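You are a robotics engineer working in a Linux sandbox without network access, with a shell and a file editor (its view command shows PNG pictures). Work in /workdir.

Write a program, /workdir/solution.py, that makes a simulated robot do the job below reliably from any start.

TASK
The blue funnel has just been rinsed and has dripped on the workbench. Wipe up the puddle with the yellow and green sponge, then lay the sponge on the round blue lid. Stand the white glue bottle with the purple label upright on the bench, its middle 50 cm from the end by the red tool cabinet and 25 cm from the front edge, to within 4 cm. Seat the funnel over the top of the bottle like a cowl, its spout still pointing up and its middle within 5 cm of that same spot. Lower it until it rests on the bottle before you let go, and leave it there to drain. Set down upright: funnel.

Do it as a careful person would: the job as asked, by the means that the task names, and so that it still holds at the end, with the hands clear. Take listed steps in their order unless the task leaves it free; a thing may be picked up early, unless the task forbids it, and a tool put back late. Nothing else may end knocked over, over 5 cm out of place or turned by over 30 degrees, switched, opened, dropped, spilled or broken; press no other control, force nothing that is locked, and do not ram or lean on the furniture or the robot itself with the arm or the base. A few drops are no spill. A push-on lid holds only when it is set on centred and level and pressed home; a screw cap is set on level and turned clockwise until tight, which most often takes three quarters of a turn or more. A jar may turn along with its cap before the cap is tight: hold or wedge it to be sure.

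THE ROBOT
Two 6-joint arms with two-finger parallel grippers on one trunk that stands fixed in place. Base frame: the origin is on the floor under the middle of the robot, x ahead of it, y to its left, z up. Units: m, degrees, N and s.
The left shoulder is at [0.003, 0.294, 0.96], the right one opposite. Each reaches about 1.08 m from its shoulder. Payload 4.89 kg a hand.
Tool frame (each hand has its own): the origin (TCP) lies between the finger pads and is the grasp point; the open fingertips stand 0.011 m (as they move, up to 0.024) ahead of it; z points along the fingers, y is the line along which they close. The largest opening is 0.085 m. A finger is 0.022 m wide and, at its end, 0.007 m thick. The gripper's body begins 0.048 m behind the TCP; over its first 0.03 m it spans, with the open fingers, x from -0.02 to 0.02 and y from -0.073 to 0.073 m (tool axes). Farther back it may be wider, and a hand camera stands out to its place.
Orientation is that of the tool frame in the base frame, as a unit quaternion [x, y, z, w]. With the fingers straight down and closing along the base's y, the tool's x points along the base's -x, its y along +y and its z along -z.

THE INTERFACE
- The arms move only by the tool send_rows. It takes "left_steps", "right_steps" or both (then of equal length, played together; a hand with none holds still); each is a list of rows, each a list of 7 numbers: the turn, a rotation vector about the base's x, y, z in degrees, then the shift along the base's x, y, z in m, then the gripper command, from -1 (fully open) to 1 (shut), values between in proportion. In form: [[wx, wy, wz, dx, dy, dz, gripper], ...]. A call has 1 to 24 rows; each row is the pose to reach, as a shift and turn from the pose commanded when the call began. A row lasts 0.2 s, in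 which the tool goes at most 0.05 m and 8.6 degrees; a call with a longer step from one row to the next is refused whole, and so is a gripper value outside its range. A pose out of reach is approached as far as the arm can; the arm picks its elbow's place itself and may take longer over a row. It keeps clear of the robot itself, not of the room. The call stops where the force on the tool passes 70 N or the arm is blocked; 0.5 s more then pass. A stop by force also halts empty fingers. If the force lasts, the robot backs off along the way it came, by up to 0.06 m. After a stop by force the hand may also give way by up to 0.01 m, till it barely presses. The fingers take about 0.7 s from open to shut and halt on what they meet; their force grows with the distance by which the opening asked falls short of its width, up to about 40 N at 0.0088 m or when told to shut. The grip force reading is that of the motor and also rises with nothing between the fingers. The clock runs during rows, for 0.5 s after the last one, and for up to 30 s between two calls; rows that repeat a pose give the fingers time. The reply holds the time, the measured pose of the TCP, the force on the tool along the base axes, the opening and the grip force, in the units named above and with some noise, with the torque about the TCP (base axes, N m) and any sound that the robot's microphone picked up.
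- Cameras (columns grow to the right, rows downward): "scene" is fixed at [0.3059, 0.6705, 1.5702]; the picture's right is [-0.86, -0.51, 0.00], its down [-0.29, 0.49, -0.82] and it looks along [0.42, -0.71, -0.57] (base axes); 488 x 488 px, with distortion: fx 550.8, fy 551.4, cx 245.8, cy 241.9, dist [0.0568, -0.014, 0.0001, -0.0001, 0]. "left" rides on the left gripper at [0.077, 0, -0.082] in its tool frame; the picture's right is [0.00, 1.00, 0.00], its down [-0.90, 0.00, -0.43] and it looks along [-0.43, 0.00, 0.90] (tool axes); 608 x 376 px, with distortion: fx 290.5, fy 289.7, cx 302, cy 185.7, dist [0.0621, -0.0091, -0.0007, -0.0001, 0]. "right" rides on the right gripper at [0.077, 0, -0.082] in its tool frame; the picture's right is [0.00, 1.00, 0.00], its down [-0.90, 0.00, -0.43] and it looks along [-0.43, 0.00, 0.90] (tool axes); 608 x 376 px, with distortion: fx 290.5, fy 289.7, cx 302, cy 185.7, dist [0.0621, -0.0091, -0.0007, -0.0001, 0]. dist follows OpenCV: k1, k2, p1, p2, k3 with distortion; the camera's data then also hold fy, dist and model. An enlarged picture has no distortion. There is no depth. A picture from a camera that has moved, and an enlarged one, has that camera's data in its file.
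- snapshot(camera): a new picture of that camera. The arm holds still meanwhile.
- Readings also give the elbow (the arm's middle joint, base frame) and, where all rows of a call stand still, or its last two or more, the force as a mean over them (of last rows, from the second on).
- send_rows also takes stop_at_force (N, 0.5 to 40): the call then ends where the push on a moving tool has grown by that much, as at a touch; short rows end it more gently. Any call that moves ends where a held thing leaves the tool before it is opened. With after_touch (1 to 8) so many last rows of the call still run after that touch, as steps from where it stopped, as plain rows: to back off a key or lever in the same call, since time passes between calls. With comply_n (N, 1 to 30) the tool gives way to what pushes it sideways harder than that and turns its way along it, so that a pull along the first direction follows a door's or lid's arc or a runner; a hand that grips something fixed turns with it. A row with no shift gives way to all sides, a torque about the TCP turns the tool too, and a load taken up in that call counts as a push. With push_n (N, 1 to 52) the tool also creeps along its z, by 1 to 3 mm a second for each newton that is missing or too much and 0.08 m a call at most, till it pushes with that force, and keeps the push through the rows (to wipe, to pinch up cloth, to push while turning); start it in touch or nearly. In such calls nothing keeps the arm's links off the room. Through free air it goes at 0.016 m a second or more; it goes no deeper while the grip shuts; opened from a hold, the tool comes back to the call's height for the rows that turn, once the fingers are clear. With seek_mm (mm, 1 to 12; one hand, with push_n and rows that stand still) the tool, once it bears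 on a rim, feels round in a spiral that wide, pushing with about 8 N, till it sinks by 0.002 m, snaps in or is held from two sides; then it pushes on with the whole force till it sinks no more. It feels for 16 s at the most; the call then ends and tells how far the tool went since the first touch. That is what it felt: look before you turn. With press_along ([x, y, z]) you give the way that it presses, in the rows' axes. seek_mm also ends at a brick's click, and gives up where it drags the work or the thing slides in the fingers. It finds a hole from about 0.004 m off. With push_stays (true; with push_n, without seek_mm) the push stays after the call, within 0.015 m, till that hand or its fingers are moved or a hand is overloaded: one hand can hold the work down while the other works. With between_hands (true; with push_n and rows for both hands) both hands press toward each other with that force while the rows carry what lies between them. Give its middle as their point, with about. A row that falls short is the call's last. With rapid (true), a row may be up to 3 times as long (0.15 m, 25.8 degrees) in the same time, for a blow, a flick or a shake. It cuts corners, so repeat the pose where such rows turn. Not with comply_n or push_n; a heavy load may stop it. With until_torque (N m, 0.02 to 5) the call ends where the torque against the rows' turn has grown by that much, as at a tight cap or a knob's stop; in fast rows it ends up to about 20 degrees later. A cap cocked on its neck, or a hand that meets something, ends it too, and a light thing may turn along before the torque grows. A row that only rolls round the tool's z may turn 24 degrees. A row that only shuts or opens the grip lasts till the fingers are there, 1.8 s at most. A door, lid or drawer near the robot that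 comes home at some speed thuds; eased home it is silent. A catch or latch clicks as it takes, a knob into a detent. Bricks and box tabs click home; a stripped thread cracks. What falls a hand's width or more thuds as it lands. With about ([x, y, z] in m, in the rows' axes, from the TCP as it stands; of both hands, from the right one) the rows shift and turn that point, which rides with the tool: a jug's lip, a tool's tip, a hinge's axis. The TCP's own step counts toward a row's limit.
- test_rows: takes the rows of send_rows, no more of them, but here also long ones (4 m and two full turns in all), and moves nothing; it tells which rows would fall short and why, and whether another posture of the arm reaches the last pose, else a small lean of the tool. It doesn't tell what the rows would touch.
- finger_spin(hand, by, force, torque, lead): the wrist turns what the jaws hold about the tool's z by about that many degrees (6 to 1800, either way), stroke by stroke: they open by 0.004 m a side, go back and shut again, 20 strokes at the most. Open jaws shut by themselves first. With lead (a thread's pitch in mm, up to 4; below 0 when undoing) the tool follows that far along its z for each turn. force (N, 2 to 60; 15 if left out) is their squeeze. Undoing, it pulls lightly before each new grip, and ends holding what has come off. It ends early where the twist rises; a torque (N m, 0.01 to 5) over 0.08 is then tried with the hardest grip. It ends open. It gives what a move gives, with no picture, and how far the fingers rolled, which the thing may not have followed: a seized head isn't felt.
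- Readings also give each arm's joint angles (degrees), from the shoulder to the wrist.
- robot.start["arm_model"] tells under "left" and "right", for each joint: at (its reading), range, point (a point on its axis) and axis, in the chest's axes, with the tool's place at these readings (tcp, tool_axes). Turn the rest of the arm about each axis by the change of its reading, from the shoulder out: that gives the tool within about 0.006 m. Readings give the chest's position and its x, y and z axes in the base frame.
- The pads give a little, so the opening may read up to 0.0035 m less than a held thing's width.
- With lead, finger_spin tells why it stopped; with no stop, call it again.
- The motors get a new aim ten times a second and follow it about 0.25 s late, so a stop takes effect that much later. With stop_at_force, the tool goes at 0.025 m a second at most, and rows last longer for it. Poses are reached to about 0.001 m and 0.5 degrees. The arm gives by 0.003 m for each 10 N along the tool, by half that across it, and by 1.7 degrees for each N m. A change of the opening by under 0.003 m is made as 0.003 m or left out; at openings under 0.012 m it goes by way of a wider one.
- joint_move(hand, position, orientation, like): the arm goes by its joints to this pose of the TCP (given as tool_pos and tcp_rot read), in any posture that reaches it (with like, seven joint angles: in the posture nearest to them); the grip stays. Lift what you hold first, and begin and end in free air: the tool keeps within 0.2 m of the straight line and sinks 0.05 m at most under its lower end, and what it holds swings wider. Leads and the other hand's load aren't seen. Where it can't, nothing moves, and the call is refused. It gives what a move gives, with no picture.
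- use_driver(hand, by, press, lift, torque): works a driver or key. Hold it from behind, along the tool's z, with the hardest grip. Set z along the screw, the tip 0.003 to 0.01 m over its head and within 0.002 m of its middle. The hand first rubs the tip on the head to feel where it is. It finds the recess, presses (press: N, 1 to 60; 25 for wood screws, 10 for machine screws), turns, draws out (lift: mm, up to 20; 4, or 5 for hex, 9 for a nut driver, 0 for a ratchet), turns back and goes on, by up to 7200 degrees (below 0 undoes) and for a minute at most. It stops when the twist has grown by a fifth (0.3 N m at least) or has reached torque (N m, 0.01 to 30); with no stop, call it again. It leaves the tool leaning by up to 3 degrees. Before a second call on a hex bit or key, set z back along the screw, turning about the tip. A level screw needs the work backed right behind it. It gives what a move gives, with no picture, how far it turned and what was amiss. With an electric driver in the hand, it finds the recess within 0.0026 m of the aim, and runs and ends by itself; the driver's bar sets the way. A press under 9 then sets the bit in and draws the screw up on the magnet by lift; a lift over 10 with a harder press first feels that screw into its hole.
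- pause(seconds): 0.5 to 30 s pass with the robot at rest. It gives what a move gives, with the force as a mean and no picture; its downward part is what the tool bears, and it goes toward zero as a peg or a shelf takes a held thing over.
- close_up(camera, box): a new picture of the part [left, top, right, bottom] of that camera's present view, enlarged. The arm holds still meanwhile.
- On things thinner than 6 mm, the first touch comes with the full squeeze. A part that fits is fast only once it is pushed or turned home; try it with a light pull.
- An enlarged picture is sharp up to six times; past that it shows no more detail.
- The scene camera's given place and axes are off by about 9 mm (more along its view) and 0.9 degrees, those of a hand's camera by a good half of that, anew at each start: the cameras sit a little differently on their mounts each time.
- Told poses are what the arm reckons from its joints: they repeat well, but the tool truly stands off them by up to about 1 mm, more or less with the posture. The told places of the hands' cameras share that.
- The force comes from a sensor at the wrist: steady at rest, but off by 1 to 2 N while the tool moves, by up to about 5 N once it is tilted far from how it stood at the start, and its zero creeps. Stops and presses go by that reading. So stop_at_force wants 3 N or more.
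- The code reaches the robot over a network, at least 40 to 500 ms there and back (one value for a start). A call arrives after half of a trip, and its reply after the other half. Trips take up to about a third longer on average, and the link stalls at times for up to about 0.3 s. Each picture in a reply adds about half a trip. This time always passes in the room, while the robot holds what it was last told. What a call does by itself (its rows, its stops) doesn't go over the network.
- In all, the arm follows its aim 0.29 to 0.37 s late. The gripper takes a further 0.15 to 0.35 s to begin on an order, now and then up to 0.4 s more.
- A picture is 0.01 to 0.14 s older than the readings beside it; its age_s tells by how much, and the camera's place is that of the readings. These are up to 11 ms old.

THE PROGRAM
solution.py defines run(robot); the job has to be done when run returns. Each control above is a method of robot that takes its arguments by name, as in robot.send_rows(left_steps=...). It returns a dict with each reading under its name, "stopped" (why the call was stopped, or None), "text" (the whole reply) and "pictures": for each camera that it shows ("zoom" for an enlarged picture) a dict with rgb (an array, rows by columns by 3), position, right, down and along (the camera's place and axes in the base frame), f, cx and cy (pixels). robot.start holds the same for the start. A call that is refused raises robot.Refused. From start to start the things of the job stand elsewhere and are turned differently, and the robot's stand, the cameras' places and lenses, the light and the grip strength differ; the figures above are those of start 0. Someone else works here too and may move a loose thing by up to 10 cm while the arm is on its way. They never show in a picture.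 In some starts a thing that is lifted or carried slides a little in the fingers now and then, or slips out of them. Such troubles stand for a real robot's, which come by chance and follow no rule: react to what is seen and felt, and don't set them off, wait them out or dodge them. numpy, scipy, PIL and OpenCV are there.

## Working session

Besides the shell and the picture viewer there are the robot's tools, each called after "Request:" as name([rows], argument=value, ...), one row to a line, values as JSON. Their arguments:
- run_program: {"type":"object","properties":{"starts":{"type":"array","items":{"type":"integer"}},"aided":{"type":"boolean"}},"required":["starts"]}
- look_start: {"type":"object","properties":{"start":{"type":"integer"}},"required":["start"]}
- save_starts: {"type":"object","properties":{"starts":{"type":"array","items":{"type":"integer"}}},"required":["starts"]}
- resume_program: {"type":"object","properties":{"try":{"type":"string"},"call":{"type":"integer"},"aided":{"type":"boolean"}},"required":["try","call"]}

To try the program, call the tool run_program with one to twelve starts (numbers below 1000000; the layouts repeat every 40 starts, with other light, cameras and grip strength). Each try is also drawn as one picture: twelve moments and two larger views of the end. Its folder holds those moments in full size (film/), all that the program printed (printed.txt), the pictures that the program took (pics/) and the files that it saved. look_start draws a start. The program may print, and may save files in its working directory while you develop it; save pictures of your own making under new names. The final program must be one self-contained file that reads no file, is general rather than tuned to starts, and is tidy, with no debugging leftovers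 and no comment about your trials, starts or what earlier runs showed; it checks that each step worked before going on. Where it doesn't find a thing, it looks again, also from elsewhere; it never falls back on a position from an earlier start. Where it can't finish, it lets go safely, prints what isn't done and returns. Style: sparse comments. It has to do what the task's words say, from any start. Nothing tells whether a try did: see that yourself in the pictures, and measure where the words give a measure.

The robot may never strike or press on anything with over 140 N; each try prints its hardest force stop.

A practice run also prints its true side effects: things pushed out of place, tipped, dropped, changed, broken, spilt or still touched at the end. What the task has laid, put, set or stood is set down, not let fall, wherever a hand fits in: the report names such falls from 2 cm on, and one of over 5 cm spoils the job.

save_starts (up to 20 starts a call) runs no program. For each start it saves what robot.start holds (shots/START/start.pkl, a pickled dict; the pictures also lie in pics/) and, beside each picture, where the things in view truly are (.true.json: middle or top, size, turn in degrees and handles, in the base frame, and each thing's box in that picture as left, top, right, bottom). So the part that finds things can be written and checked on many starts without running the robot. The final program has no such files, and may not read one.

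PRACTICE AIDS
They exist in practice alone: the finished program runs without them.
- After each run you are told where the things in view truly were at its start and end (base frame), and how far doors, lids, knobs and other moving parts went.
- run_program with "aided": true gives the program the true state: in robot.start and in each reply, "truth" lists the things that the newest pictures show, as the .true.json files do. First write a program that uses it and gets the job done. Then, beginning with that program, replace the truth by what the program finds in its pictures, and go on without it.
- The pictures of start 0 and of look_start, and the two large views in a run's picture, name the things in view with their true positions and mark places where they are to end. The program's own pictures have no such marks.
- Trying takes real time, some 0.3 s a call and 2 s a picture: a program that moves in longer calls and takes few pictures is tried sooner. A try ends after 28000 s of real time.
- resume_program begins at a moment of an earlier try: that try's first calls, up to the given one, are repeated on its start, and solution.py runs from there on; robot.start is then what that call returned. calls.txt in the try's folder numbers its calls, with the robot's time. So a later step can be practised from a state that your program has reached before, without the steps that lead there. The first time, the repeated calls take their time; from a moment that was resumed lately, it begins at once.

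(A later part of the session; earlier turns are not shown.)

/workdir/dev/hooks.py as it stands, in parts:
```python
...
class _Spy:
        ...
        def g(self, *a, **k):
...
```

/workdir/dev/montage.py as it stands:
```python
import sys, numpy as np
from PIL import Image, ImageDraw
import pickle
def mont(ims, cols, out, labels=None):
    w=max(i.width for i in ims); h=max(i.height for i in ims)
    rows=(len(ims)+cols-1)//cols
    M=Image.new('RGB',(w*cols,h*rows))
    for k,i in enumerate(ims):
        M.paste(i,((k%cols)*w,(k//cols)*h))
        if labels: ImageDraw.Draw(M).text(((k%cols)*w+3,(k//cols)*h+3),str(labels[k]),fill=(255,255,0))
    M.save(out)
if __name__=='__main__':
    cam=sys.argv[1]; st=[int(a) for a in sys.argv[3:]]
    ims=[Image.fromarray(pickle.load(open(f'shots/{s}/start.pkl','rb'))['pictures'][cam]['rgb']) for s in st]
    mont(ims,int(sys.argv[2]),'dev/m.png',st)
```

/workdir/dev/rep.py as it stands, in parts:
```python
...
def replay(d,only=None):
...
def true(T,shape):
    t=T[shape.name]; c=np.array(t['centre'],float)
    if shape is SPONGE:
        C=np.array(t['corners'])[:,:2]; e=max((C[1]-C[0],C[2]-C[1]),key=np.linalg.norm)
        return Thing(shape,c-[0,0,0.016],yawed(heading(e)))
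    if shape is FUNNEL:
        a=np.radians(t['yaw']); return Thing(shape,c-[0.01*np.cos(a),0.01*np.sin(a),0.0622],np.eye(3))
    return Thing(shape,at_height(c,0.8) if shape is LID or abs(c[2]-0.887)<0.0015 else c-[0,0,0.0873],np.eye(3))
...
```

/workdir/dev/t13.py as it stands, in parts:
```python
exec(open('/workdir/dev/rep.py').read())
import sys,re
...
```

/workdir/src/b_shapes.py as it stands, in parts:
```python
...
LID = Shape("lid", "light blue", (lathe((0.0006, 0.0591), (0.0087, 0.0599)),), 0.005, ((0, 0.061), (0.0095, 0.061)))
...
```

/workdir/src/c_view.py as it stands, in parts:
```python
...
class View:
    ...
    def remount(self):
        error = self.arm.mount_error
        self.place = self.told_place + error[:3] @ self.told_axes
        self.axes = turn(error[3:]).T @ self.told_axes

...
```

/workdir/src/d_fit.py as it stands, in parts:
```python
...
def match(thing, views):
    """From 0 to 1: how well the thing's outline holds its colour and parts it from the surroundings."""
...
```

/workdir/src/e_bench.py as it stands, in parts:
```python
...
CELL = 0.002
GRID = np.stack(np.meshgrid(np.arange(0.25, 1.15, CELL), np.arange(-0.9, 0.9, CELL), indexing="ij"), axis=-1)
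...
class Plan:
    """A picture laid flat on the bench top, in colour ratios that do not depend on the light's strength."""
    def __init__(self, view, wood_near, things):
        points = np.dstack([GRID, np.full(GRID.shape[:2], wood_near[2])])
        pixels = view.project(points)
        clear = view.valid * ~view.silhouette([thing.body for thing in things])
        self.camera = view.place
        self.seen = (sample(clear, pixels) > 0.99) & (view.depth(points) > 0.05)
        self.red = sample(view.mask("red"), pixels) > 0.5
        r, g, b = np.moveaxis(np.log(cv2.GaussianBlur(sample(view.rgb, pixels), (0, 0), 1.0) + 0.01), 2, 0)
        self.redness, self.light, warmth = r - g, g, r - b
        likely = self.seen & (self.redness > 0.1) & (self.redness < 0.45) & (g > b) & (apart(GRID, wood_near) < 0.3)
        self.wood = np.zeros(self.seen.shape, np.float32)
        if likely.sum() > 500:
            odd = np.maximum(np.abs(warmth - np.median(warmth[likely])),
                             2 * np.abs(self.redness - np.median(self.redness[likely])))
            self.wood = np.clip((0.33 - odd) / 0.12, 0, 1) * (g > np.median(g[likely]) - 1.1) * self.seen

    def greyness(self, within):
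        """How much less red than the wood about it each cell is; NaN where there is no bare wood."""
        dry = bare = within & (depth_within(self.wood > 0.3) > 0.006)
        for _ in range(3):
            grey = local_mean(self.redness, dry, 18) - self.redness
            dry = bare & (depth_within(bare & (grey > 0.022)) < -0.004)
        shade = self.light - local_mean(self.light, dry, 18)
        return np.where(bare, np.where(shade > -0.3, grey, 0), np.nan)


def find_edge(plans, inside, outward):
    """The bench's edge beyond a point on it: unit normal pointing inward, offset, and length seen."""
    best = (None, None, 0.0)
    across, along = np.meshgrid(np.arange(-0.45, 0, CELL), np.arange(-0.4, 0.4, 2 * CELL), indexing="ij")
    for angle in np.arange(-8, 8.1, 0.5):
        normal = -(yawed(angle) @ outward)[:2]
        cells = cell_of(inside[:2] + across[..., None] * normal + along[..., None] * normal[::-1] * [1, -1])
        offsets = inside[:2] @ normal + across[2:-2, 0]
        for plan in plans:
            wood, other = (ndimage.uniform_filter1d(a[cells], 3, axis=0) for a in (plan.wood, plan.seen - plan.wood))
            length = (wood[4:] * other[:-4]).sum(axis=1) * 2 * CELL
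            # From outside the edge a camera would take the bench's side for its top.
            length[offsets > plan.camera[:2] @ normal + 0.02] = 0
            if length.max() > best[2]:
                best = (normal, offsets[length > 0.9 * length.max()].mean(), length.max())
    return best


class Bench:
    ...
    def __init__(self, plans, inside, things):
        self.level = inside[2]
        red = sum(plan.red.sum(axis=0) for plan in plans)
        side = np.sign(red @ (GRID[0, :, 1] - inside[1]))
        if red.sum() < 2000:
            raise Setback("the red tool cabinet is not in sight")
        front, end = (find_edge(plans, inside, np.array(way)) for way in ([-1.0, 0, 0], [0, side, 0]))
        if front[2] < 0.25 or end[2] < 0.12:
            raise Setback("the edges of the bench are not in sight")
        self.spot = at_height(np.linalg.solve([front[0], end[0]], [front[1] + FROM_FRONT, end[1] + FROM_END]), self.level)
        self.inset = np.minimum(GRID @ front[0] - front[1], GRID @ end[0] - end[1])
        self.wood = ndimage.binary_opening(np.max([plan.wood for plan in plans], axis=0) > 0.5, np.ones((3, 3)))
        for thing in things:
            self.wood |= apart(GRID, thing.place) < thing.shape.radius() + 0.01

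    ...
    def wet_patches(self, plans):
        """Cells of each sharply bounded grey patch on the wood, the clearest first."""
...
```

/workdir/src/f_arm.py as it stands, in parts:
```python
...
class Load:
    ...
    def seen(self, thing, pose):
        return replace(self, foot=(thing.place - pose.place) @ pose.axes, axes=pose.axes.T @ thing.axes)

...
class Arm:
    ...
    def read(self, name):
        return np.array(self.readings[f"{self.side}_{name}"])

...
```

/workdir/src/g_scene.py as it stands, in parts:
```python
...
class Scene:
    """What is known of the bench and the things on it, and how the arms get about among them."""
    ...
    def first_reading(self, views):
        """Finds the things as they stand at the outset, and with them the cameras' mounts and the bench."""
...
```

View /workdir/dev/m.png

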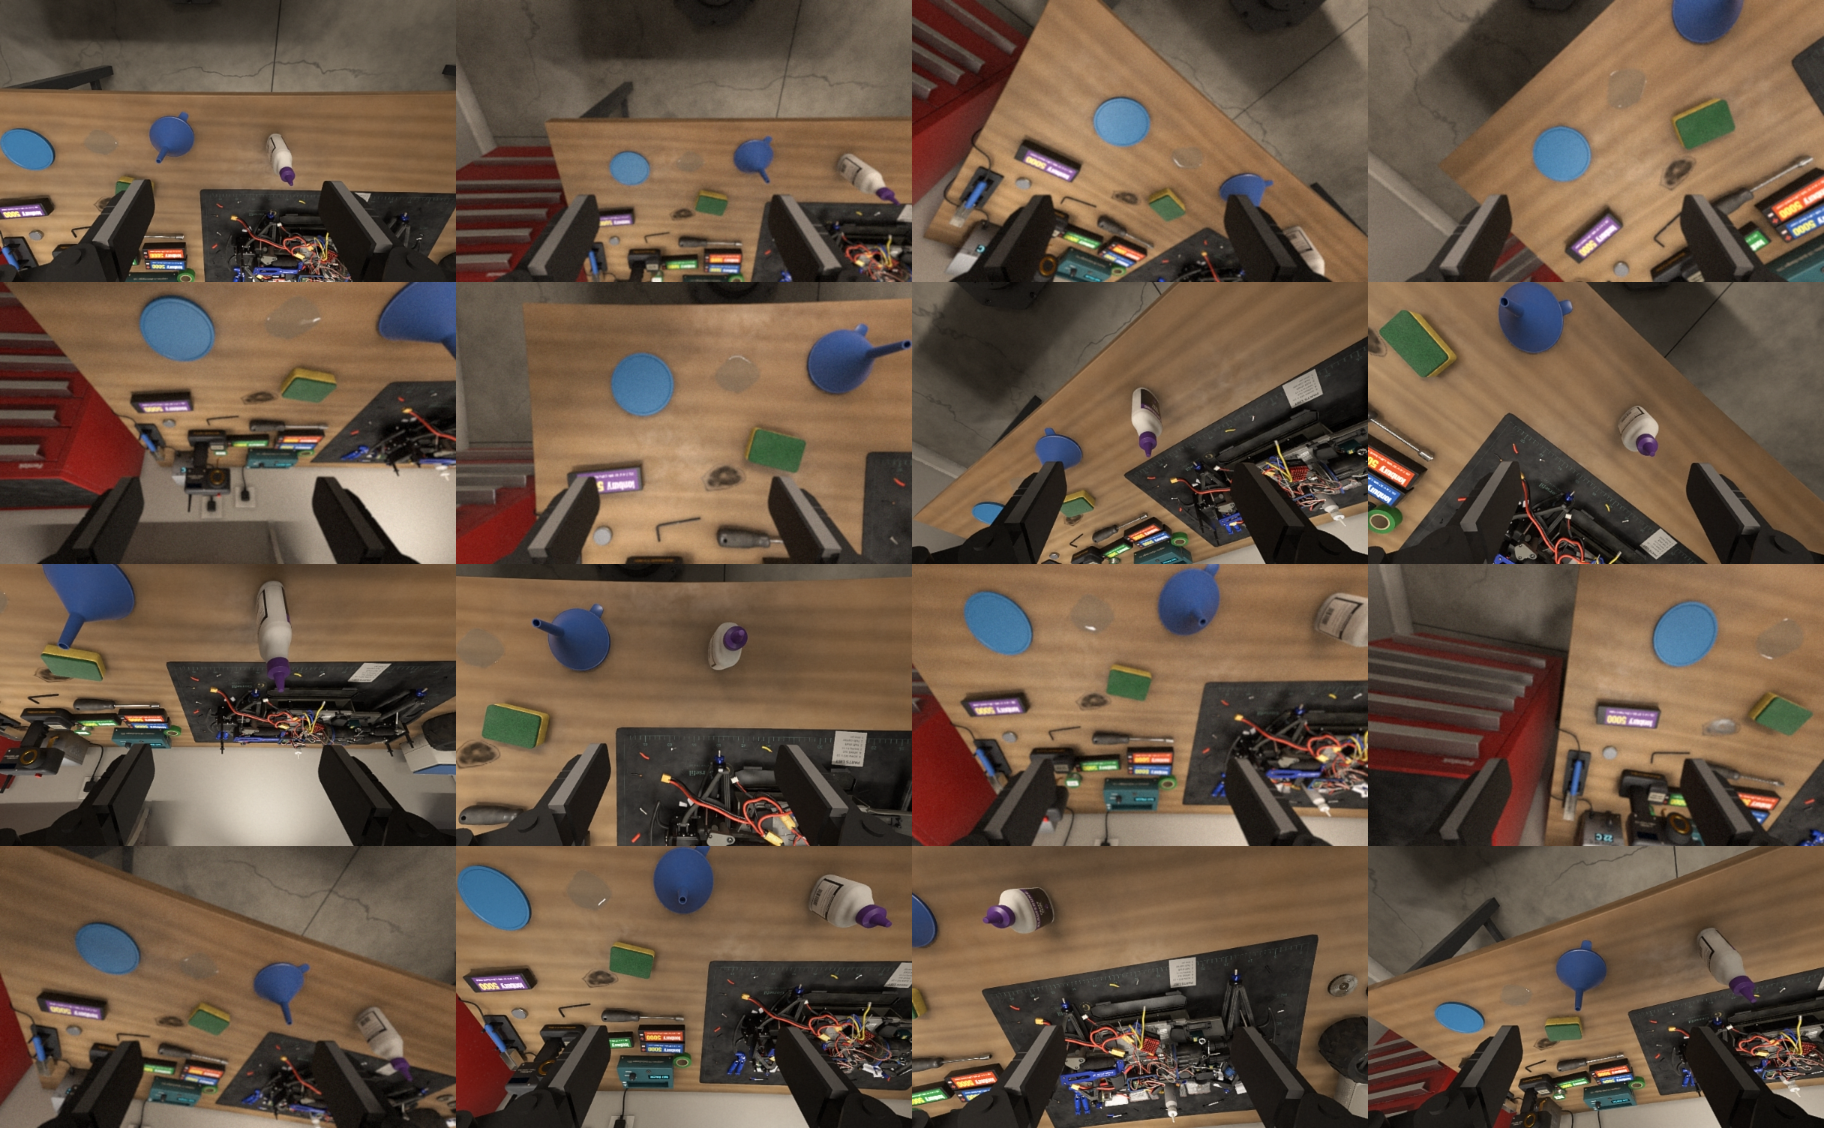

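```bash
cd /workdir && cat dev/rep.py; cat > dev/t15.py <<'E'
exec(open('/workdir/dev/rep.py').read())
import sys
def first_views(d):
    V,arms,L=replay(d,only=set(range(0,19)))
    for a in arms.values(): a.mount_error=np.zeros(6)
    vs=list(V.values())
    for v in vs: v.remount()
    return vs,arms,L
d='/workdir/runs/019_start59'
vs,arms,L=first_views(d); T=vs[-1].T
s=Scene.__new__(Scene); s.arms=list(arms.values()); s.bench=None
try: s.first_reading(vs)
except Setback as e: print(d,e)
for t in s.things.values(): print(t.shape.name,t.place,t.match, true(T,t.shape).place)
print([a.mount_error for a in s.arms])
found=list(s.things.values())
plans=[Plan(v,found[0].place,found) for v in vs]
red=sum(p.red.sum(axis=0) for p in plans); print(red.sum(), red@(GRID[0,:,1]-found[0].place[1]))
for way in ([-1.,0,0],[0,-1.,0],[0,1.,0]): print(way,find_edge(plans,found[0].place,np.array(way)))
ims=[np.dstack([p.wood*255,p.seen*80,p.red*255]).astype(np.uint8)[::2,::2] for p in plans]
while len(ims)%4: ims.append(ims[0]*0)
cv2.imwrite('/workdir/dev/m.png',np.vstack([np.hstack(ims[i:i+4]) for i in range(0,len(ims),4)]))
E
python dev/t15.py
```

```text
import sys,glob,time,pickle; sys.path.insert(0,'/workdir/dev')
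for f in sorted(glob.glob('/workdir/src/*.py')): exec(compile(open(f).read(),f,'exec'))
from montage import mont; from PIL import Image
np.set_printoptions(precision=1,suppress=True,linewidth=200)
def dirs(p): return sorted(glob.glob(f'/workdir/runs/{p}_start*'),key=lambda s:int(s.split('start')[1]))
def replay(d,only=None):
    L=pickle.load(open(d+'/log.pkl','rb')); rd=dict(L['log'][0][2]); arms={h:Arm(None,h,rd) for h in('left','right')}
    for h in arms: arms[h].mount_error=L['mount'][h].copy()
    V={}; T={}
    for name,n,rep,kw in L['log']:
        rd.update({k:v for k,v in rep.items() if k!='pictures'})
        for t in rep.get('truth') or []: T[t['name']]=t
        for h,p in (rep.get('pictures') or {}).items():
            if h in arms and (only is None or n in only):
                v=View(p,arms[h]); v.T=dict(T); v.pose=arms[h].pose; v.n=n; v.width=float(arms[h].read('grip_width')); V[n if n else h]=v
    return V,arms,L
def true(T,shape):
    t=T[shape.name]; c=np.array(t['centre'],float)
    if shape is SPONGE:
        C=np.array(t['corners'])[:,:2]; e=max((C[1]-C[0],C[2]-C[1]),key=np.linalg.norm)
        return Thing(shape,c-[0,0,0.016],yawed(heading(e)))
    if shape is FUNNEL:
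        a=np.radians(t['yaw']); return Thing(shape,c-[0.01*np.cos(a),0.01*np.sin(a),0.0622],np.eye(3))
    return Thing(shape,at_height(c,0.8) if shape is LID or abs(c[2]-0.887)<0.0015 else c-[0,0,0.0873],np.eye(3))
def draw(v,things,cols=((0,255,0),(255,0,0),(255,255,0))):
    im=(v.rgb*255).clip(0,255).astype(np.uint8).copy(); im[v.valid==0]=im[v.valid==0]//2+np.uint8([70,0,0])
    for t,c in zip(things,itertools.cycle(cols)):
        if t is None: continue
        p,n=outline(v,t)
        for u in v.project(p): cv2.circle(im,(int(round(u[0])),int(round(u[1]))),0,c,-1)
    return Image.fromarray(im)
/workdir/runs/019_start59 the edges of the bench are not in sight
lid [ 0.6 -0.3  0.8] 0.69712145637257 [ 0.6 -0.3  0.8]
funnel [0.6 0.  0.8] 0.6991533618004661 [0.6 0.  0.8]
glue bottle [0.6 0.3 0.8] 0.7139331377469577 [0.6 0.3 0.8]
sponge [ 0.8 -0.1  0.8] 0.758515656740815 [ 0.8 -0.1  0.8]
[array([-0.,  0.,  0.,  0., -0., -0.]), array([ 0., -0.,  0.,  0., -0., -0.])]
61909 -14343.966226666247
[-1.0, 0, 0] (array([ 1., -0.]), np.float64(0.4854220950513523), np.float32(0.24280521))
[0, -1.0, 0] (array([-0.,  1.]), np.float64(-0.5492041992817478), np.float32(0.4083307))
[0, 1.0, 0] (array([-0., -1.]), np.float64(-0.11279580071825202), np.float32(0.28044355))
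```

View /workdir/dev/m.png

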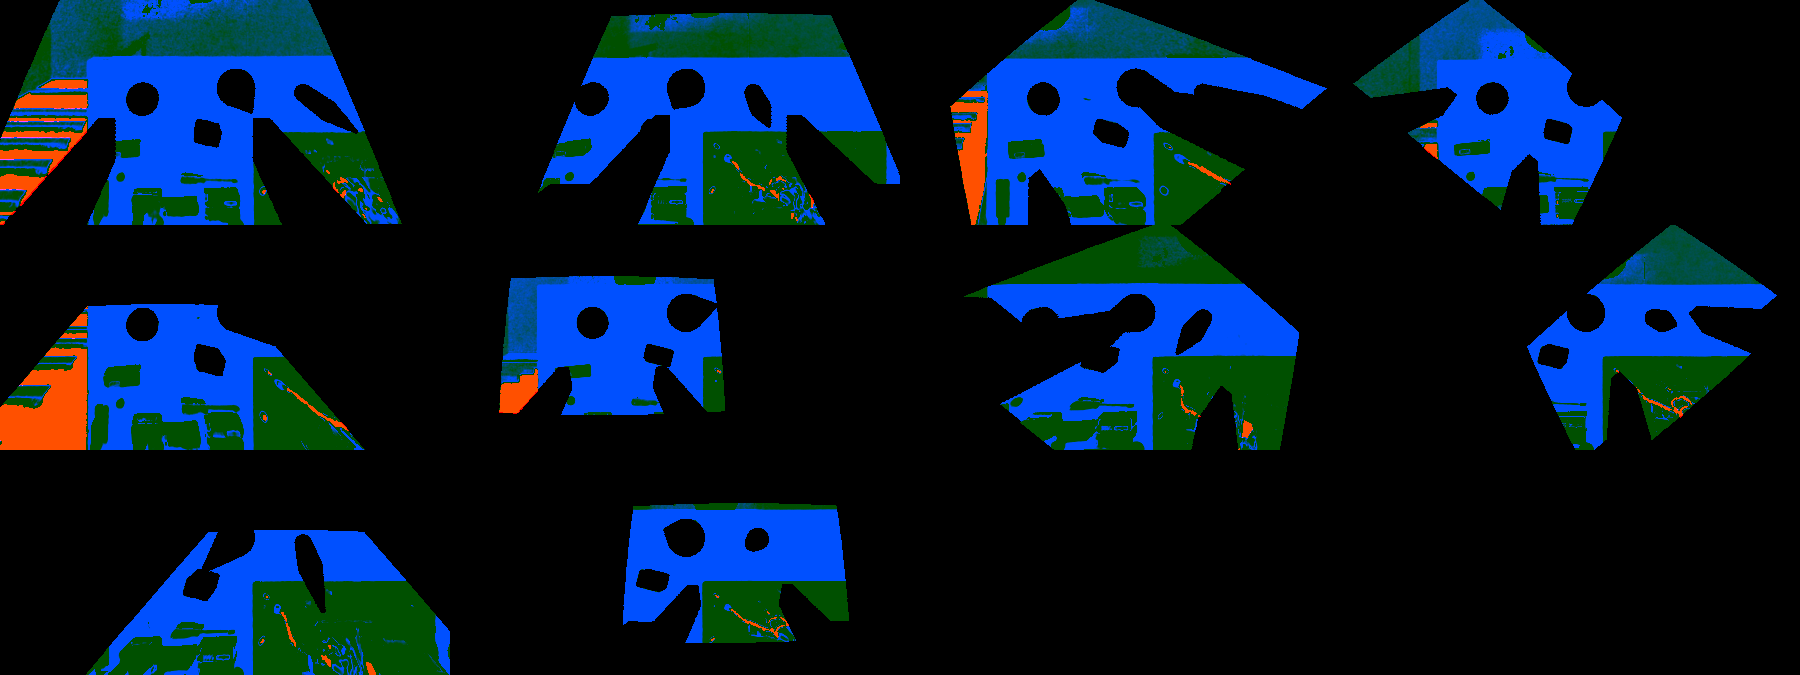

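```bash
cd /workdir && cat > dev/t16.py <<'E'
exec(open('/workdir/dev/rep.py').read())
import sys,os
from multiprocessing import Pool
np.set_printoptions(precision=3)
def job(d):
    try: V,arms,L=replay(d,only=set(range(0,19)))
    except Exception as e: return None
    for a in arms.values(): a.mount_error=np.zeros(6)
    vs=list(V.values())
    for v in vs: v.remount()
    T=vs[-1].T
    s=Scene.__new__(Scene); s.arms=list(arms.values()); s.bench=None
    err=''
    try: s.first_reading(vs)
    except Setback as e: err=str(e)
    found=list(s.things.values()); lid=true(T,LID).place
    plans=[Plan(v,found[0].place,found) for v in vs]
    f,e=(find_edge(plans,found[0].place,np.array(w)) for w in ([-1.,0,0],[0,-1.,0]))
    spot=np.linalg.solve([f[0],e[0]],[f[1]+.25,e[1]+.5])-lid[:2]-[.1,.28]
    red=sum(p.red.sum(axis=0) for p in plans)
    pp=[(len(p),np.round((p.mean(0)-lid[:2]-[-.021,.184])*1000).tolist()) for p in s.bench.wet_patches(plans)] if s.bench else None
    return '%-12s front %.2f end %.2f spot %6.1f %6.1f red %d match %s %s %s'%(d.split('/')[-1],f[2],e[2],*spot*1000,red.sum(),' '.join('%.2f'%match(t,vs) for t in found),pp,err)
ds={}
for d in sorted(glob.glob('/workdir/runs/0*_start*')):
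    if os.path.exists(d+'/log.pkl') and d.split('/')[-1]>='010': ds[d.split('start')[1]]=d
cv2.setNumThreads(1)
with Pool(os.cpu_count()) as p:
    for r in p.imap(job,sorted(ds.values())): print(r,flush=True)
E
nproc; time OMP_NUM_THREADS=1 OPENBLAS_NUM_THREADS=1 python dev/t16.py
```

```text
2
010_start11  front 0.47 end 0.50 spot   -2.3   -1.6 red 48996 match 0.92 0.82 0.71 0.78 [(1119, [0.0, 0.0])] 
010_start17  front 0.36 end 0.47 spot   -2.6    1.2 red 58062 match 0.91 0.76 0.68 0.65 [(1097, [1.0, -0.0]), (20, [350.0, 118.0])] 
010_start3   front 0.48 end 0.43 spot   -2.4    4.4 red 55397 match 0.91 0.85 0.79 0.87 [(1105, [-1.0, 0.0])] 
010_start5   front 0.31 end 0.46 spot   -2.9    3.0 red 52606 match 0.91 0.78 0.71 0.80 [(1118, [0.0, 0.0])] 
011_start7   front 0.39 end 0.44 spot   -4.5    2.4 red 49140 match 0.91 0.78 0.77 0.78 [(1114, [0.0, 2.0])] 
013_start4   front 0.38 end 0.41 spot   -1.4    1.8 red 52415 match 0.92 0.79 0.74 0.72 [(1115, [1.0, 1.0]), (30, [347.0, 105.0])] 
014_start13  front 0.47 end 0.43 spot   -1.9    0.2 red 56454 match 0.92 0.84 0.79 0.81 [(1101, [0.0, 0.0])] 
017_start10  front 0.47 end 0.46 spot   -3.3    1.3 red 50631 match 0.92 0.81 0.74 0.77 [(1095, [1.0, 1.0])] 
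017_start14  front 0.34 end 0.44 spot   -1.7    5.1 red 61073 match 0.92 0.83 0.71 0.77 [(1108, [2.0, 2.0]), (56, [349.0, 113.0]), (46, [521.0, 69.0]), (36, [521.0, 21.0])] 
017_start18  front 0.50 end 0.47 spot   -1.7    0.1 red 51651 match 0.92 0.83 0.79 0.78 [(1129, [2.0, 0.0])] 
017_start41  front 0.44 end 0.41 spot   -1.9    1.2 red 46053 match 0.90 0.83 0.75 0.76 [(1096, [0.0, 0.0]), (61, [524.0, 48.0])] 
017_start42  front 0.41 end 0.45 spot   -1.8    3.7 red 54720 match 0.91 0.87 0.79 0.82 [(1114, [1.0, 0.0]), (70, [350.0, 124.0])] 
017_start43  front 0.43 end 0.45 spot   -1.2   -3.9 red 63010 match 0.92 0.82 0.61 0.78 [(1116, [2.0, -0.0]), (41, [350.0, 109.0]), (29, [518.0, 85.0]), (60, [520.0, 54.0])] 
017_start46  front 0.59 end 0.49 spot   -0.2    0.7 red 33596 match 0.92 0.84 0.82 0.83 [(1166, [1.0, -1.0])] 
017_start47  front 0.56 end 0.43 spot   -2.2    1.1 red 42148 match 0.92 0.84 0.77 0.82 [(1102, [-0.0, 0.0])] 
017_start51  front 0.61 end 0.50 spot   -0.3    1.5 red 43143 match 0.91 0.87 0.78 0.75 [(1148, [-0.0, 1.0])] 
017_start9   front 0.28 end 0.48 spot   -3.4    1.4 red 63731 match 0.90 0.80 0.73 0.76 [(1100, [-0.0, 1.0]), (40, [350.0, 129.0]), (24, [526.0, 43.0])] 
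018_start40  front 0.54 end 0.47 spot   -2.1    0.1 red 46542 match 0.91 0.85 0.77 0.77 [(1143, [3.0, -0.0])] 
018_start44  front 0.55 end 0.41 spot   -4.9    2.9 red 45356 match 0.92 0.87 0.77 0.81 [(1112, [-0.0, 1.0])] 
018_start48  front 0.35 end 0.43 spot   -3.3    7.7 red 63356 match 0.90 0.74 0.69 0.75 [(1123, [-0.0, 4.0]), (40, [520.0, 25.0])] 
018_start49  front 0.51 end 0.43 spot   -0.5    3.0 red 59333 match 0.92 0.85 0.82 0.83 [(1101, [1.0, 1.0]), (67, [520.0, 56.0]), (27, [519.0, 24.0])] 
018_start50  front 0.45 end 0.45 spot   -3.2    0.2 red 47893 match 0.92 0.84 0.76 0.85 [(1106, [1.0, 0.0]), (20, [351.0, 115.0])] 
018_start52  front 0.53 end 0.48 spot   -4.9   -0.0 red 55790 match 0.89 0.85 0.86 0.80 [(1149, [0.0, -0.0])] 
018_start53  front 0.45 end 0.41 spot   -1.4   -0.6 red 56553 match 0.91 0.83 0.80 0.77 [(1095, [0.0, -1.0]), (80, [522.0, 52.0])] 
018_start54  front 0.35 end 0.44 spot   -3.8   -0.3 red 62797 match 0.92 0.81 0.71 0.81 [(1118, [-0.0, 1.0]), (72, [520.0, 15.0])] 
018_start55  front 0.46 end 0.40 spot   -1.8    0.6 red 46109 match 0.92 0.79 0.75 0.81 [(1098, [1.0, -1.0])] 
018_start56  front 0.45 end 0.47 spot   -2.4    3.5 red 56433 match 0.92 0.76 0.80 0.74 [(1119, [1.0, 1.0])] 
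018_start57  front 0.46 end 0.46 spot   -4.0    1.1 red 53948 match 0.91 0.81 0.77 0.74 [(1119, [1.0, -0.0])] 
019_start15  front 0.28 end 0.41 spot   -3.0   -0.0 red 42432 match 0.91 0.72 0.68 0.75 [(1117, [-0.0, -1.0]), (61, [520.0, 51.0])] 
019_start19  front 0.41 end 0.42 spot   -3.1    0.1 red 51463 match 0.93 0.83 0.78 0.87 [(1097, [0.0, 0.0])] 
019_start45  front 0.43 end 0.46 spot   -3.0    3.1 red 51973 match 0.91 0.79 0.80 0.74 [(1112, [0.0, -0.0])] 
019_start58  front 0.49 end 0.45 spot   -2.0    1.2 red 47762 match 0.92 0.85 0.81 0.85 [(1118, [-0.0, 1.0])] 
019_start59  front 0.24 end 0.41 spot   -4.6    0.8 red 61909 match 0.92 0.70 0.71 0.74 None the edges of the bench are not in sight
019_start6   front 0.61 end 0.50 spot   -4.3    0.5 red 39109 match 0.92 0.81 0.75 0.77 [(1122, [-0.0, -0.0])] 
019_start80  front 0.47 end 0.47 spot   -1.2    0.6 red 48699 match 0.91 0.80 0.77 0.68 [(1101, [1.0, 2.0])] 
019_start81  front 0.31 end 0.41 spot  -10.4    2.6 red 43962 match 0.91 0.74 0.63 0.70 [(1128, [1.0, 1.0]), (120, [520.0, 51.0]), (40, [349.0, 113.0])] 
019_start85  front 0.58 end 0.46 spot   -2.6    0.6 red 47777 match 0.91 0.86 0.83 0.84 [(1147, [-0.0, -0.0])] 
019_start86  front 0.62 end 0.49 spot   -1.9   -1.8 red 35408 match 0.92 0.87 0.84 0.83 [(1161, [0.0, 0.0])] 
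019_start95  front 0.29 end 0.40 spot   -0.0    0.8 red 45938 match 0.92 0.79 0.76 0.75 [(1085, [1.0, -0.0]), (28, [459.0, 63.0])] 
019_start99  front 0.58 end 0.43 spot   -2.0   -1.7 red 58137 match 0.93 0.85 0.75 0.83 [(1091, [1.0, -1.0]), (30, [520.0, 61.0])] 
real	2m49.853s
user	5m26.895s
sys	0m5.318s
```

```bash
cd /workdir && python - <<'E'
p='src/e_bench.py'; s=open(p).read()
old=s[s.index("        self.wood = np.zeros(self.seen.shape"):s.index("    def greyness")]
new='''        self.oddness = np.ones(self.seen.shape, np.float32)  # how far the colour is from that of the wood
        if likely.sum() > 500:
            self.oddness = np.maximum(np.abs(warmth - np.median(warmth[likely])),
                                      2 * np.abs(self.redness - np.median(self.redness[likely])))
            self.oddness[g < np.median(g[likely]) - 1.1] = 1
        self.wood = np.clip((0.33 - self.oddness) / 0.12, 0, 1) * self.seen

'''
s=s.replace(old,new)
old=s[s.index("            wood, other = "):s.index("            # From outside the edge")]
new='''            step = np.clip((plan.oddness[cells][:-6] - plan.oddness[cells][6:]) / 0.2, 0, 1)
            length = (step * plan.wood[cells][6:] * plan.seen[cells][:-6]).sum(axis=1) * 2 * CELL
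'''
s=s.replace(old,new).replace("across[2:-2, 0]","across[3:-3, 0]").replace("if front[2] < 0.25 or end[2] < 0.12:","if min(front[2], end[2]) < 0.15:")
open(p,'w').write(s)
E
time OMP_NUM_THREADS=1 OPENBLAS_NUM_THREADS=1 python dev/t16.py | cut -c1-120
```

```text
010_start11  front 0.62 end 0.56 spot    0.7   -1.8 red 48996 match 0.92 0.82 0.71 0.78 [(1119, [0.0, 0.0])] 
010_start17  front 0.58 end 0.54 spot   -3.6   -1.8 red 58062 match 0.91 0.76 0.68 0.65 [(1097, [1.0, -0.0]), (20, [350.
010_start3   front 0.61 end 0.51 spot   -3.8   -0.6 red 55397 match 0.91 0.85 0.79 0.87 [(1105, [-1.0, 0.0])] 
010_start5   front 0.55 end 0.54 spot   -3.9   -0.0 red 52606 match 0.91 0.78 0.71 0.80 [(1118, [0.0, 0.0])] 
011_start7   front 0.59 end 0.50 spot    2.4    2.4 red 49140 match 0.91 0.78 0.77 0.78 [(1115, [0.0, 2.0])] 
013_start4   front 0.61 end 0.45 spot   -1.9    0.7 red 52415 match 0.92 0.79 0.74 0.72 [(1115, [1.0, 1.0]), (30, [347.0
014_start13  front 0.62 end 0.48 spot   -0.9    0.6 red 56454 match 0.92 0.84 0.79 0.81 [(1101, [0.0, 0.0])] 
017_start10  front 0.60 end 0.53 spot   -2.3    0.1 red 50631 match 0.92 0.81 0.74 0.77 [(1095, [1.0, 1.0])] 
017_start14  front 0.54 end 0.52 spot   -0.7    1.3 red 61073 match 0.92 0.83 0.71 0.77 [(1108, [2.0, 2.0]), (56, [349.0
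017_start18  front 0.60 end 0.53 spot   -1.7   -0.9 red 51651 match 0.92 0.83 0.79 0.78 [(1129, [2.0, 0.0])] 
017_start41  front 0.61 end 0.44 spot   -0.9    1.1 red 46053 match 0.90 0.83 0.75 0.76 [(1096, [0.0, 0.0]), (61, [524.0
017_start42  front 0.57 end 0.51 spot    1.6   -0.3 red 54720 match 0.91 0.87 0.79 0.82 [(1114, [1.0, 0.0]), (70, [350.0
017_start43  front 0.61 end 0.53 spot   -0.2   -2.9 red 63010 match 0.92 0.82 0.61 0.78 [(1116, [2.0, -0.0]), (41, [350.
017_start46  front 0.62 end 0.53 spot    2.3   -0.2 red 33596 match 0.92 0.84 0.82 0.83 [(1166, [1.0, -1.0])] 
017_start47  front 0.58 end 0.49 spot    0.3    2.1 red 42148 match 0.92 0.84 0.77 0.82 [(1102, [-0.0, 0.0])] 
017_start51  front 0.62 end 0.56 spot    0.7    1.7 red 43143 match 0.91 0.87 0.78 0.75 [(1148, [-0.0, 1.0])] 
017_start9   front 0.55 end 0.54 spot   -3.0    1.4 red 63731 match 0.90 0.80 0.73 0.76 [(1100, [-0.0, 1.0]), (40, [350.
018_start40  front 0.59 end 0.53 spot    1.4    0.3 red 46542 match 0.91 0.85 0.77 0.77 [(1143, [3.0, -0.0])] 
018_start44  front 0.61 end 0.44 spot   -2.5    1.7 red 45356 match 0.92 0.87 0.77 0.81 [(1112, [-0.0, 1.0])] 
018_start48  front 0.56 end 0.52 spot   -2.3    1.7 red 63356 match 0.90 0.74 0.69 0.75 [(1123, [-0.0, 4.0]), (40, [520.
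018_start49  front 0.61 end 0.50 spot    0.5    0.2 red 59333 match 0.92 0.85 0.82 0.83 [(1101, [1.0, 1.0]), (67, [520.0
018_start50  front 0.59 end 0.53 spot   -1.2    1.1 red 47893 match 0.92 0.84 0.76 0.85 [(1106, [1.0, 0.0]), (20, [351.0
018_start52  front 0.58 end 0.53 spot   -3.9   -0.8 red 55790 match 0.89 0.85 0.86 0.80 [(1149, [0.0, -0.0])] 
018_start53  front 0.62 end 0.48 spot    0.6   -0.6 red 56553 match 0.91 0.83 0.80 0.77 [(1095, [0.0, -1.0]), (80, [522.
018_start54  front 0.54 end 0.53 spot   -3.8   -0.3 red 62797 match 0.92 0.81 0.71 0.81 [(1118, [-0.0, 1.0]), (72, [520.
018_start55  front 0.62 end 0.44 spot    0.2    1.8 red 46109 match 0.92 0.79 0.75 0.81 [(1098, [1.0, -1.0])] 
018_start56  front 0.62 end 0.55 spot   -2.4   -1.7 red 56433 match 0.92 0.76 0.80 0.74 [(1119, [1.0, 1.0])] 
018_start57  front 0.59 end 0.55 spot   -3.0   -1.9 red 53948 match 0.91 0.81 0.77 0.74 [(1119, [1.0, -0.0])] 
019_start15  front 0.59 end 0.43 spot   -3.0   -0.0 red 42432 match 0.91 0.72 0.68 0.75 [(1117, [-0.0, -1.0]), (61, [520
019_start19  front 0.62 end 0.48 spot    0.3   -1.0 red 51463 match 0.93 0.83 0.78 0.87 [(1097, [0.0, 0.0])] 
019_start45  front 0.59 end 0.53 spot   -3.0    0.3 red 51973 match 0.91 0.79 0.80 0.74 [(1112, [0.0, -0.0])] 
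019_start58  front 0.60 end 0.54 spot   -2.0    2.2 red 47762 match 0.92 0.85 0.81 0.85 [(1118, [-0.0, 1.0])] 
019_start59  front 0.57 end 0.49 spot   -3.6   -2.2 red 61909 match 0.92 0.70 0.71 0.74 [(1124, [0.0, 1.0]), (50, [350.0
019_start6   front 0.62 end 0.55 spot   -4.3   -0.5 red 39109 match 0.92 0.81 0.75 0.77 [(1122, [-0.0, -0.0])] 
019_start80  front 0.60 end 0.54 spot   -0.2    1.6 red 48699 match 0.91 0.80 0.77 0.68 [(1101, [1.0, 2.0])] 
019_start81  front 0.58 end 0.43 spot   -3.0    1.5 red 43962 match 0.91 0.74 0.63 0.70 [(1128, [1.0, 1.0]), (120, [520.
019_start85  front 0.60 end 0.53 spot   -1.6    0.6 red 47777 match 0.91 0.86 0.83 0.84 [(1147, [-0.0, -0.0])] 
019_start86  front 0.62 end 0.54 spot   -0.9    0.4 red 35408 match 0.92 0.87 0.84 0.83 [(1161, [0.0, 0.0])] 
019_start95  front 0.59 end 0.42 spot   -3.4   -0.5 red 45938 match 0.92 0.79 0.76 0.75 [(1085, [1.0, -0.0]), (28, [459.
019_start99  front 0.61 end 0.48 spot   -1.4   -1.5 red 58137 match 0.93 0.85 0.75 0.83 [(1091, [1.0, -1.0]), (30, [520.
real	2m31.310s
user	4m51.608s
sys	0m5.862s
```

```bash
cd /workdir && ls shots | sort -n | tr '\n' ' '; ls shots/$(ls shots | head -1) shots/$(ls shots | head -1)/pics
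```

```text
0 1 2 3 4 5 6 7 8 9 10 11 12 13 14 15 16 17 18 19 shots/0:
pics
start.pkl

shots/0/pics:
000_left.json
000_left.png
000_left.true.json
000_right.json
000_right.png
000_right.true.json
000_scene.json
000_scene.png
000_scene.true.json
```

Request:
save_starts(starts=[120,121,122,123,124,125,126,127,128,129,130,131,132,133,134,135,136,137,138,139])

```text
shots/120: start.pkl, pics/000_scene.true.json, pics/000_right.true.json, pics/000_left.true.json
shots/121: start.pkl, pics/000_scene.true.json, pics/000_right.true.json, pics/000_left.true.json
shots/122: start.pkl, pics/000_scene.true.json, pics/000_right.true.json, pics/000_left.true.json
shots/123: start.pkl, pics/000_scene.true.json, pics/000_right.true.json, pics/000_left.true.json
shots/124: start.pkl, pics/000_scene.true.json, pics/000_right.true.json, pics/000_left.true.json
shots/125: start.pkl, pics/000_scene.true.json, pics/000_right.true.json, pics/000_left.true.json
shots/126: start.pkl, pics/000_scene.true.json, pics/000_right.true.json, pics/000_left.true.json
shots/127: start.pkl, pics/000_scene.true.json, pics/000_right.true.json, pics/000_left.true.json
shots/128: start.pkl, pics/000_scene.true.json, pics/000_right.true.json, pics/000_left.true.json
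shots/129: start.pkl, pics/000_scene.true.json, pics/000_right.true.json, pics/000_left.true.json
shots/130: start.pkl, pics/000_scene.true.json, pics/000_right.true.json, pics/000_left.true.json
shots/131: start.pkl, pics/000_scene.true.json, pics/000_right.true.json, pics/000_left.true.json
shots/132: start.pkl, pics/000_scene.true.json, pics/000_right.true.json, pics/000_left.true.json
shots/133: start.pkl, pics/000_scene.true.json, pics/000_right.true.json, pics/000_left.true.json
shots/134: start.pkl, pics/000_scene.true.json, pics/000_right.true.json, pics/000_left.true.json
shots/135: start.pkl, pics/000_scene.true.json, pics/000_right.true.json, pics/000_left.true.json
shots/136: start.pkl, pics/000_scene.true.json, pics/000_right.true.json, pics/000_left.true.json
shots/137: start.pkl, pics/000_scene.true.json, pics/000_right.true.json, pics/000_left.true.json
shots/138: start.pkl, pics/000_scene.true.json, pics/000_right.true.json, pics/000_left.true.json
shots/139: start.pkl, pics/000_scene.true.json, pics/000_right.true.json, pics/000_left.true.json
```

Request:
save_starts(starts=[160,161,162,163,164,165,166,167,168,169,170,171,172,173,174,175,176,177,178,179])

```text
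shots/160: start.pkl, pics/000_scene.true.json, pics/000_right.true.json, pics/000_left.true.json
shots/161: start.pkl, pics/000_scene.true.json, pics/000_right.true.json, pics/000_left.true.json
shots/162: start.pkl, pics/000_scene.true.json, pics/000_right.true.json, pics/000_left.true.json
shots/163: start.pkl, pics/000_scene.true.json, pics/000_right.true.json, pics/000_left.true.json
shots/164: start.pkl, pics/000_scene.true.json, pics/000_right.true.json, pics/000_left.true.json
shots/165: start.pkl, pics/000_scene.true.json, pics/000_right.true.json, pics/000_left.true.json
shots/166: start.pkl, pics/000_scene.true.json, pics/000_right.true.json, pics/000_left.true.json
shots/167: start.pkl, pics/000_scene.true.json, pics/000_right.true.json, pics/000_left.true.json
shots/168: start.pkl, pics/000_scene.true.json, pics/000_right.true.json, pics/000_left.true.json
shots/169: start.pkl, pics/000_scene.true.json, pics/000_right.true.json, pics/000_left.true.json
shots/170: start.pkl, pics/000_scene.true.json, pics/000_right.true.json, pics/000_left.true.json
shots/171: start.pkl, pics/000_scene.true.json, pics/000_right.true.json, pics/000_left.true.json
shots/172: start.pkl, pics/000_scene.true.json, pics/000_right.true.json, pics/000_left.true.json
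shots/173: start.pkl, pics/000_scene.true.json, pics/000_right.true.json, pics/000_left.true.json
shots/174: start.pkl, pics/000_scene.true.json, pics/000_right.true.json, pics/000_left.true.json
shots/175: start.pkl, pics/000_scene.true.json, pics/000_right.true.json, pics/000_left.true.json
shots/176: start.pkl, pics/000_scene.true.json, pics/000_right.true.json, pics/000_left.true.json
shots/177: start.pkl, pics/000_scene.true.json, pics/000_right.true.json, pics/000_left.true.json
shots/178: start.pkl, pics/000_scene.true.json, pics/000_right.true.json, pics/000_left.true.json
shots/179: start.pkl, pics/000_scene.true.json, pics/000_right.true.json, pics/000_left.true.json
```

Request:
save_starts(starts=[200,201,202,203,204,205,206,207,208,209,210,211,212,213,214,215,216,217,218,219])

```text
shots/200: start.pkl, pics/000_scene.true.json, pics/000_right.true.json, pics/000_left.true.json
shots/201: start.pkl, pics/000_scene.true.json, pics/000_right.true.json, pics/000_left.true.json
shots/202: start.pkl, pics/000_scene.true.json, pics/000_right.true.json, pics/000_left.true.json
shots/203: start.pkl, pics/000_scene.true.json, pics/000_right.true.json, pics/000_left.true.json
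shots/204: start.pkl, pics/000_scene.true.json, pics/000_right.true.json, pics/000_left.true.json
shots/205: start.pkl, pics/000_scene.true.json, pics/000_right.true.json, pics/000_left.true.json
shots/206: start.pkl, pics/000_scene.true.json, pics/000_right.true.json, pics/000_left.true.json
shots/207: start.pkl, pics/000_scene.true.json, pics/000_right.true.json, pics/000_left.true.json
shots/208: start.pkl, pics/000_scene.true.json, pics/000_right.true.json, pics/000_left.true.json
shots/209: start.pkl, pics/000_scene.true.json, pics/000_right.true.json, pics/000_left.true.json
shots/210: start.pkl, pics/000_scene.true.json, pics/000_right.true.json, pics/000_left.true.json
shots/211: start.pkl, pics/000_scene.true.json, pics/000_right.true.json, pics/000_left.true.json
shots/212: start.pkl, pics/000_scene.true.json, pics/000_right.true.json, pics/000_left.true.json
shots/213: start.pkl, pics/000_scene.true.json, pics/000_right.true.json, pics/000_left.true.json
shots/214: start.pkl, pics/000_scene.true.json, pics/000_right.true.json, pics/000_left.true.json
shots/215: start.pkl, pics/000_scene.true.json, pics/000_right.true.json, pics/000_left.true.json
shots/216: start.pkl, pics/000_scene.true.json, pics/000_right.true.json, pics/000_left.true.json
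shots/217: start.pkl, pics/000_scene.true.json, pics/000_right.true.json, pics/000_left.true.json
shots/218: start.pkl, pics/000_scene.true.json, pics/000_right.true.json, pics/000_left.true.json
shots/219: start.pkl, pics/000_scene.true.json, pics/000_right.true.json, pics/000_left.true.json
```

Request:
save_starts(starts=[240,241,242,243,244,245,246,247,248,249,250,251,252,253,254,255,256,257,258,259])

```text
shots/240: start.pkl, pics/000_scene.true.json, pics/000_right.true.json, pics/000_left.true.json
shots/241: start.pkl, pics/000_scene.true.json, pics/000_right.true.json, pics/000_left.true.json
shots/242: start.pkl, pics/000_scene.true.json, pics/000_right.true.json, pics/000_left.true.json
shots/243: start.pkl, pics/000_scene.true.json, pics/000_right.true.json, pics/000_left.true.json
shots/244: start.pkl, pics/000_scene.true.json, pics/000_right.true.json, pics/000_left.true.json
shots/245: start.pkl, pics/000_scene.true.json, pics/000_right.true.json, pics/000_left.true.json
shots/246: start.pkl, pics/000_scene.true.json, pics/000_right.true.json, pics/000_left.true.json
shots/247: start.pkl, pics/000_scene.true.json, pics/000_right.true.json, pics/000_left.true.json
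shots/248: start.pkl, pics/000_scene.true.json, pics/000_right.true.json, pics/000_left.true.json
shots/249: start.pkl, pics/000_scene.true.json, pics/000_right.true.json, pics/000_left.true.json
shots/250: start.pkl, pics/000_scene.true.json, pics/000_right.true.json, pics/000_left.true.json
shots/251: start.pkl, pics/000_scene.true.json, pics/000_right.true.json, pics/000_left.true.json
shots/252: start.pkl, pics/000_scene.true.json, pics/000_right.true.json, pics/000_left.true.json
shots/253: start.pkl, pics/000_scene.true.json, pics/000_right.true.json, pics/000_left.true.json
shots/254: start.pkl, pics/000_scene.true.json, pics/000_right.true.json, pics/000_left.true.json
shots/255: start.pkl, pics/000_scene.true.json, pics/000_right.true.json, pics/000_left.true.json
shots/256: start.pkl, pics/000_scene.true.json, pics/000_right.true.json, pics/000_left.true.json
shots/257: start.pkl, pics/000_scene.true.json, pics/000_right.true.json, pics/000_left.true.json
shots/258: start.pkl, pics/000_scene.true.json, pics/000_right.true.json, pics/000_left.true.json
shots/259: start.pkl, pics/000_scene.true.json, pics/000_right.true.json, pics/000_left.true.json
```

Request:
save_starts(starts=[280,281,282,283,284,285,286,287,288,289,290,291,292,293,294,295,296,297,298,299])

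```text
shots/280: start.pkl, pics/000_scene.true.json, pics/000_right.true.json, pics/000_left.true.json
shots/281: start.pkl, pics/000_scene.true.json, pics/000_right.true.json, pics/000_left.true.json
shots/282: start.pkl, pics/000_scene.true.json, pics/000_right.true.json, pics/000_left.true.json
shots/283: start.pkl, pics/000_scene.true.json, pics/000_right.true.json, pics/000_left.true.json
shots/284: start.pkl, pics/000_scene.true.json, pics/000_right.true.json, pics/000_left.true.json
shots/285: start.pkl, pics/000_scene.true.json, pics/000_right.true.json, pics/000_left.true.json
shots/286: start.pkl, pics/000_scene.true.json, pics/000_right.true.json, pics/000_left.true.json
shots/287: start.pkl, pics/000_scene.true.json, pics/000_right.true.json, pics/000_left.true.json
shots/288: start.pkl, pics/000_scene.true.json, pics/000_right.true.json, pics/000_left.true.json
shots/289: start.pkl, pics/000_scene.true.json, pics/000_right.true.json, pics/000_left.true.json
shots/290: start.pkl, pics/000_scene.true.json, pics/000_right.true.json, pics/000_left.true.json
shots/291: start.pkl, pics/000_scene.true.json, pics/000_right.true.json, pics/000_left.true.json
shots/292: start.pkl, pics/000_scene.true.json, pics/000_right.true.json, pics/000_left.true.json
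shots/293: start.pkl, pics/000_scene.true.json, pics/000_right.true.json, pics/000_left.true.json
shots/294: start.pkl, pics/000_scene.true.json, pics/000_right.true.json, pics/000_left.true.json
shots/295: start.pkl, pics/000_scene.true.json, pics/000_right.true.json, pics/000_left.true.json
shots/296: start.pkl, pics/000_scene.true.json, pics/000_right.true.json, pics/000_left.true.json
shots/297: start.pkl, pics/000_scene.true.json, pics/000_right.true.json, pics/000_left.true.json
shots/298: start.pkl, pics/000_scene.true.json, pics/000_right.true.json, pics/000_left.true.json
shots/299: start.pkl, pics/000_scene.true.json, pics/000_right.true.json, pics/000_left.true.json
```

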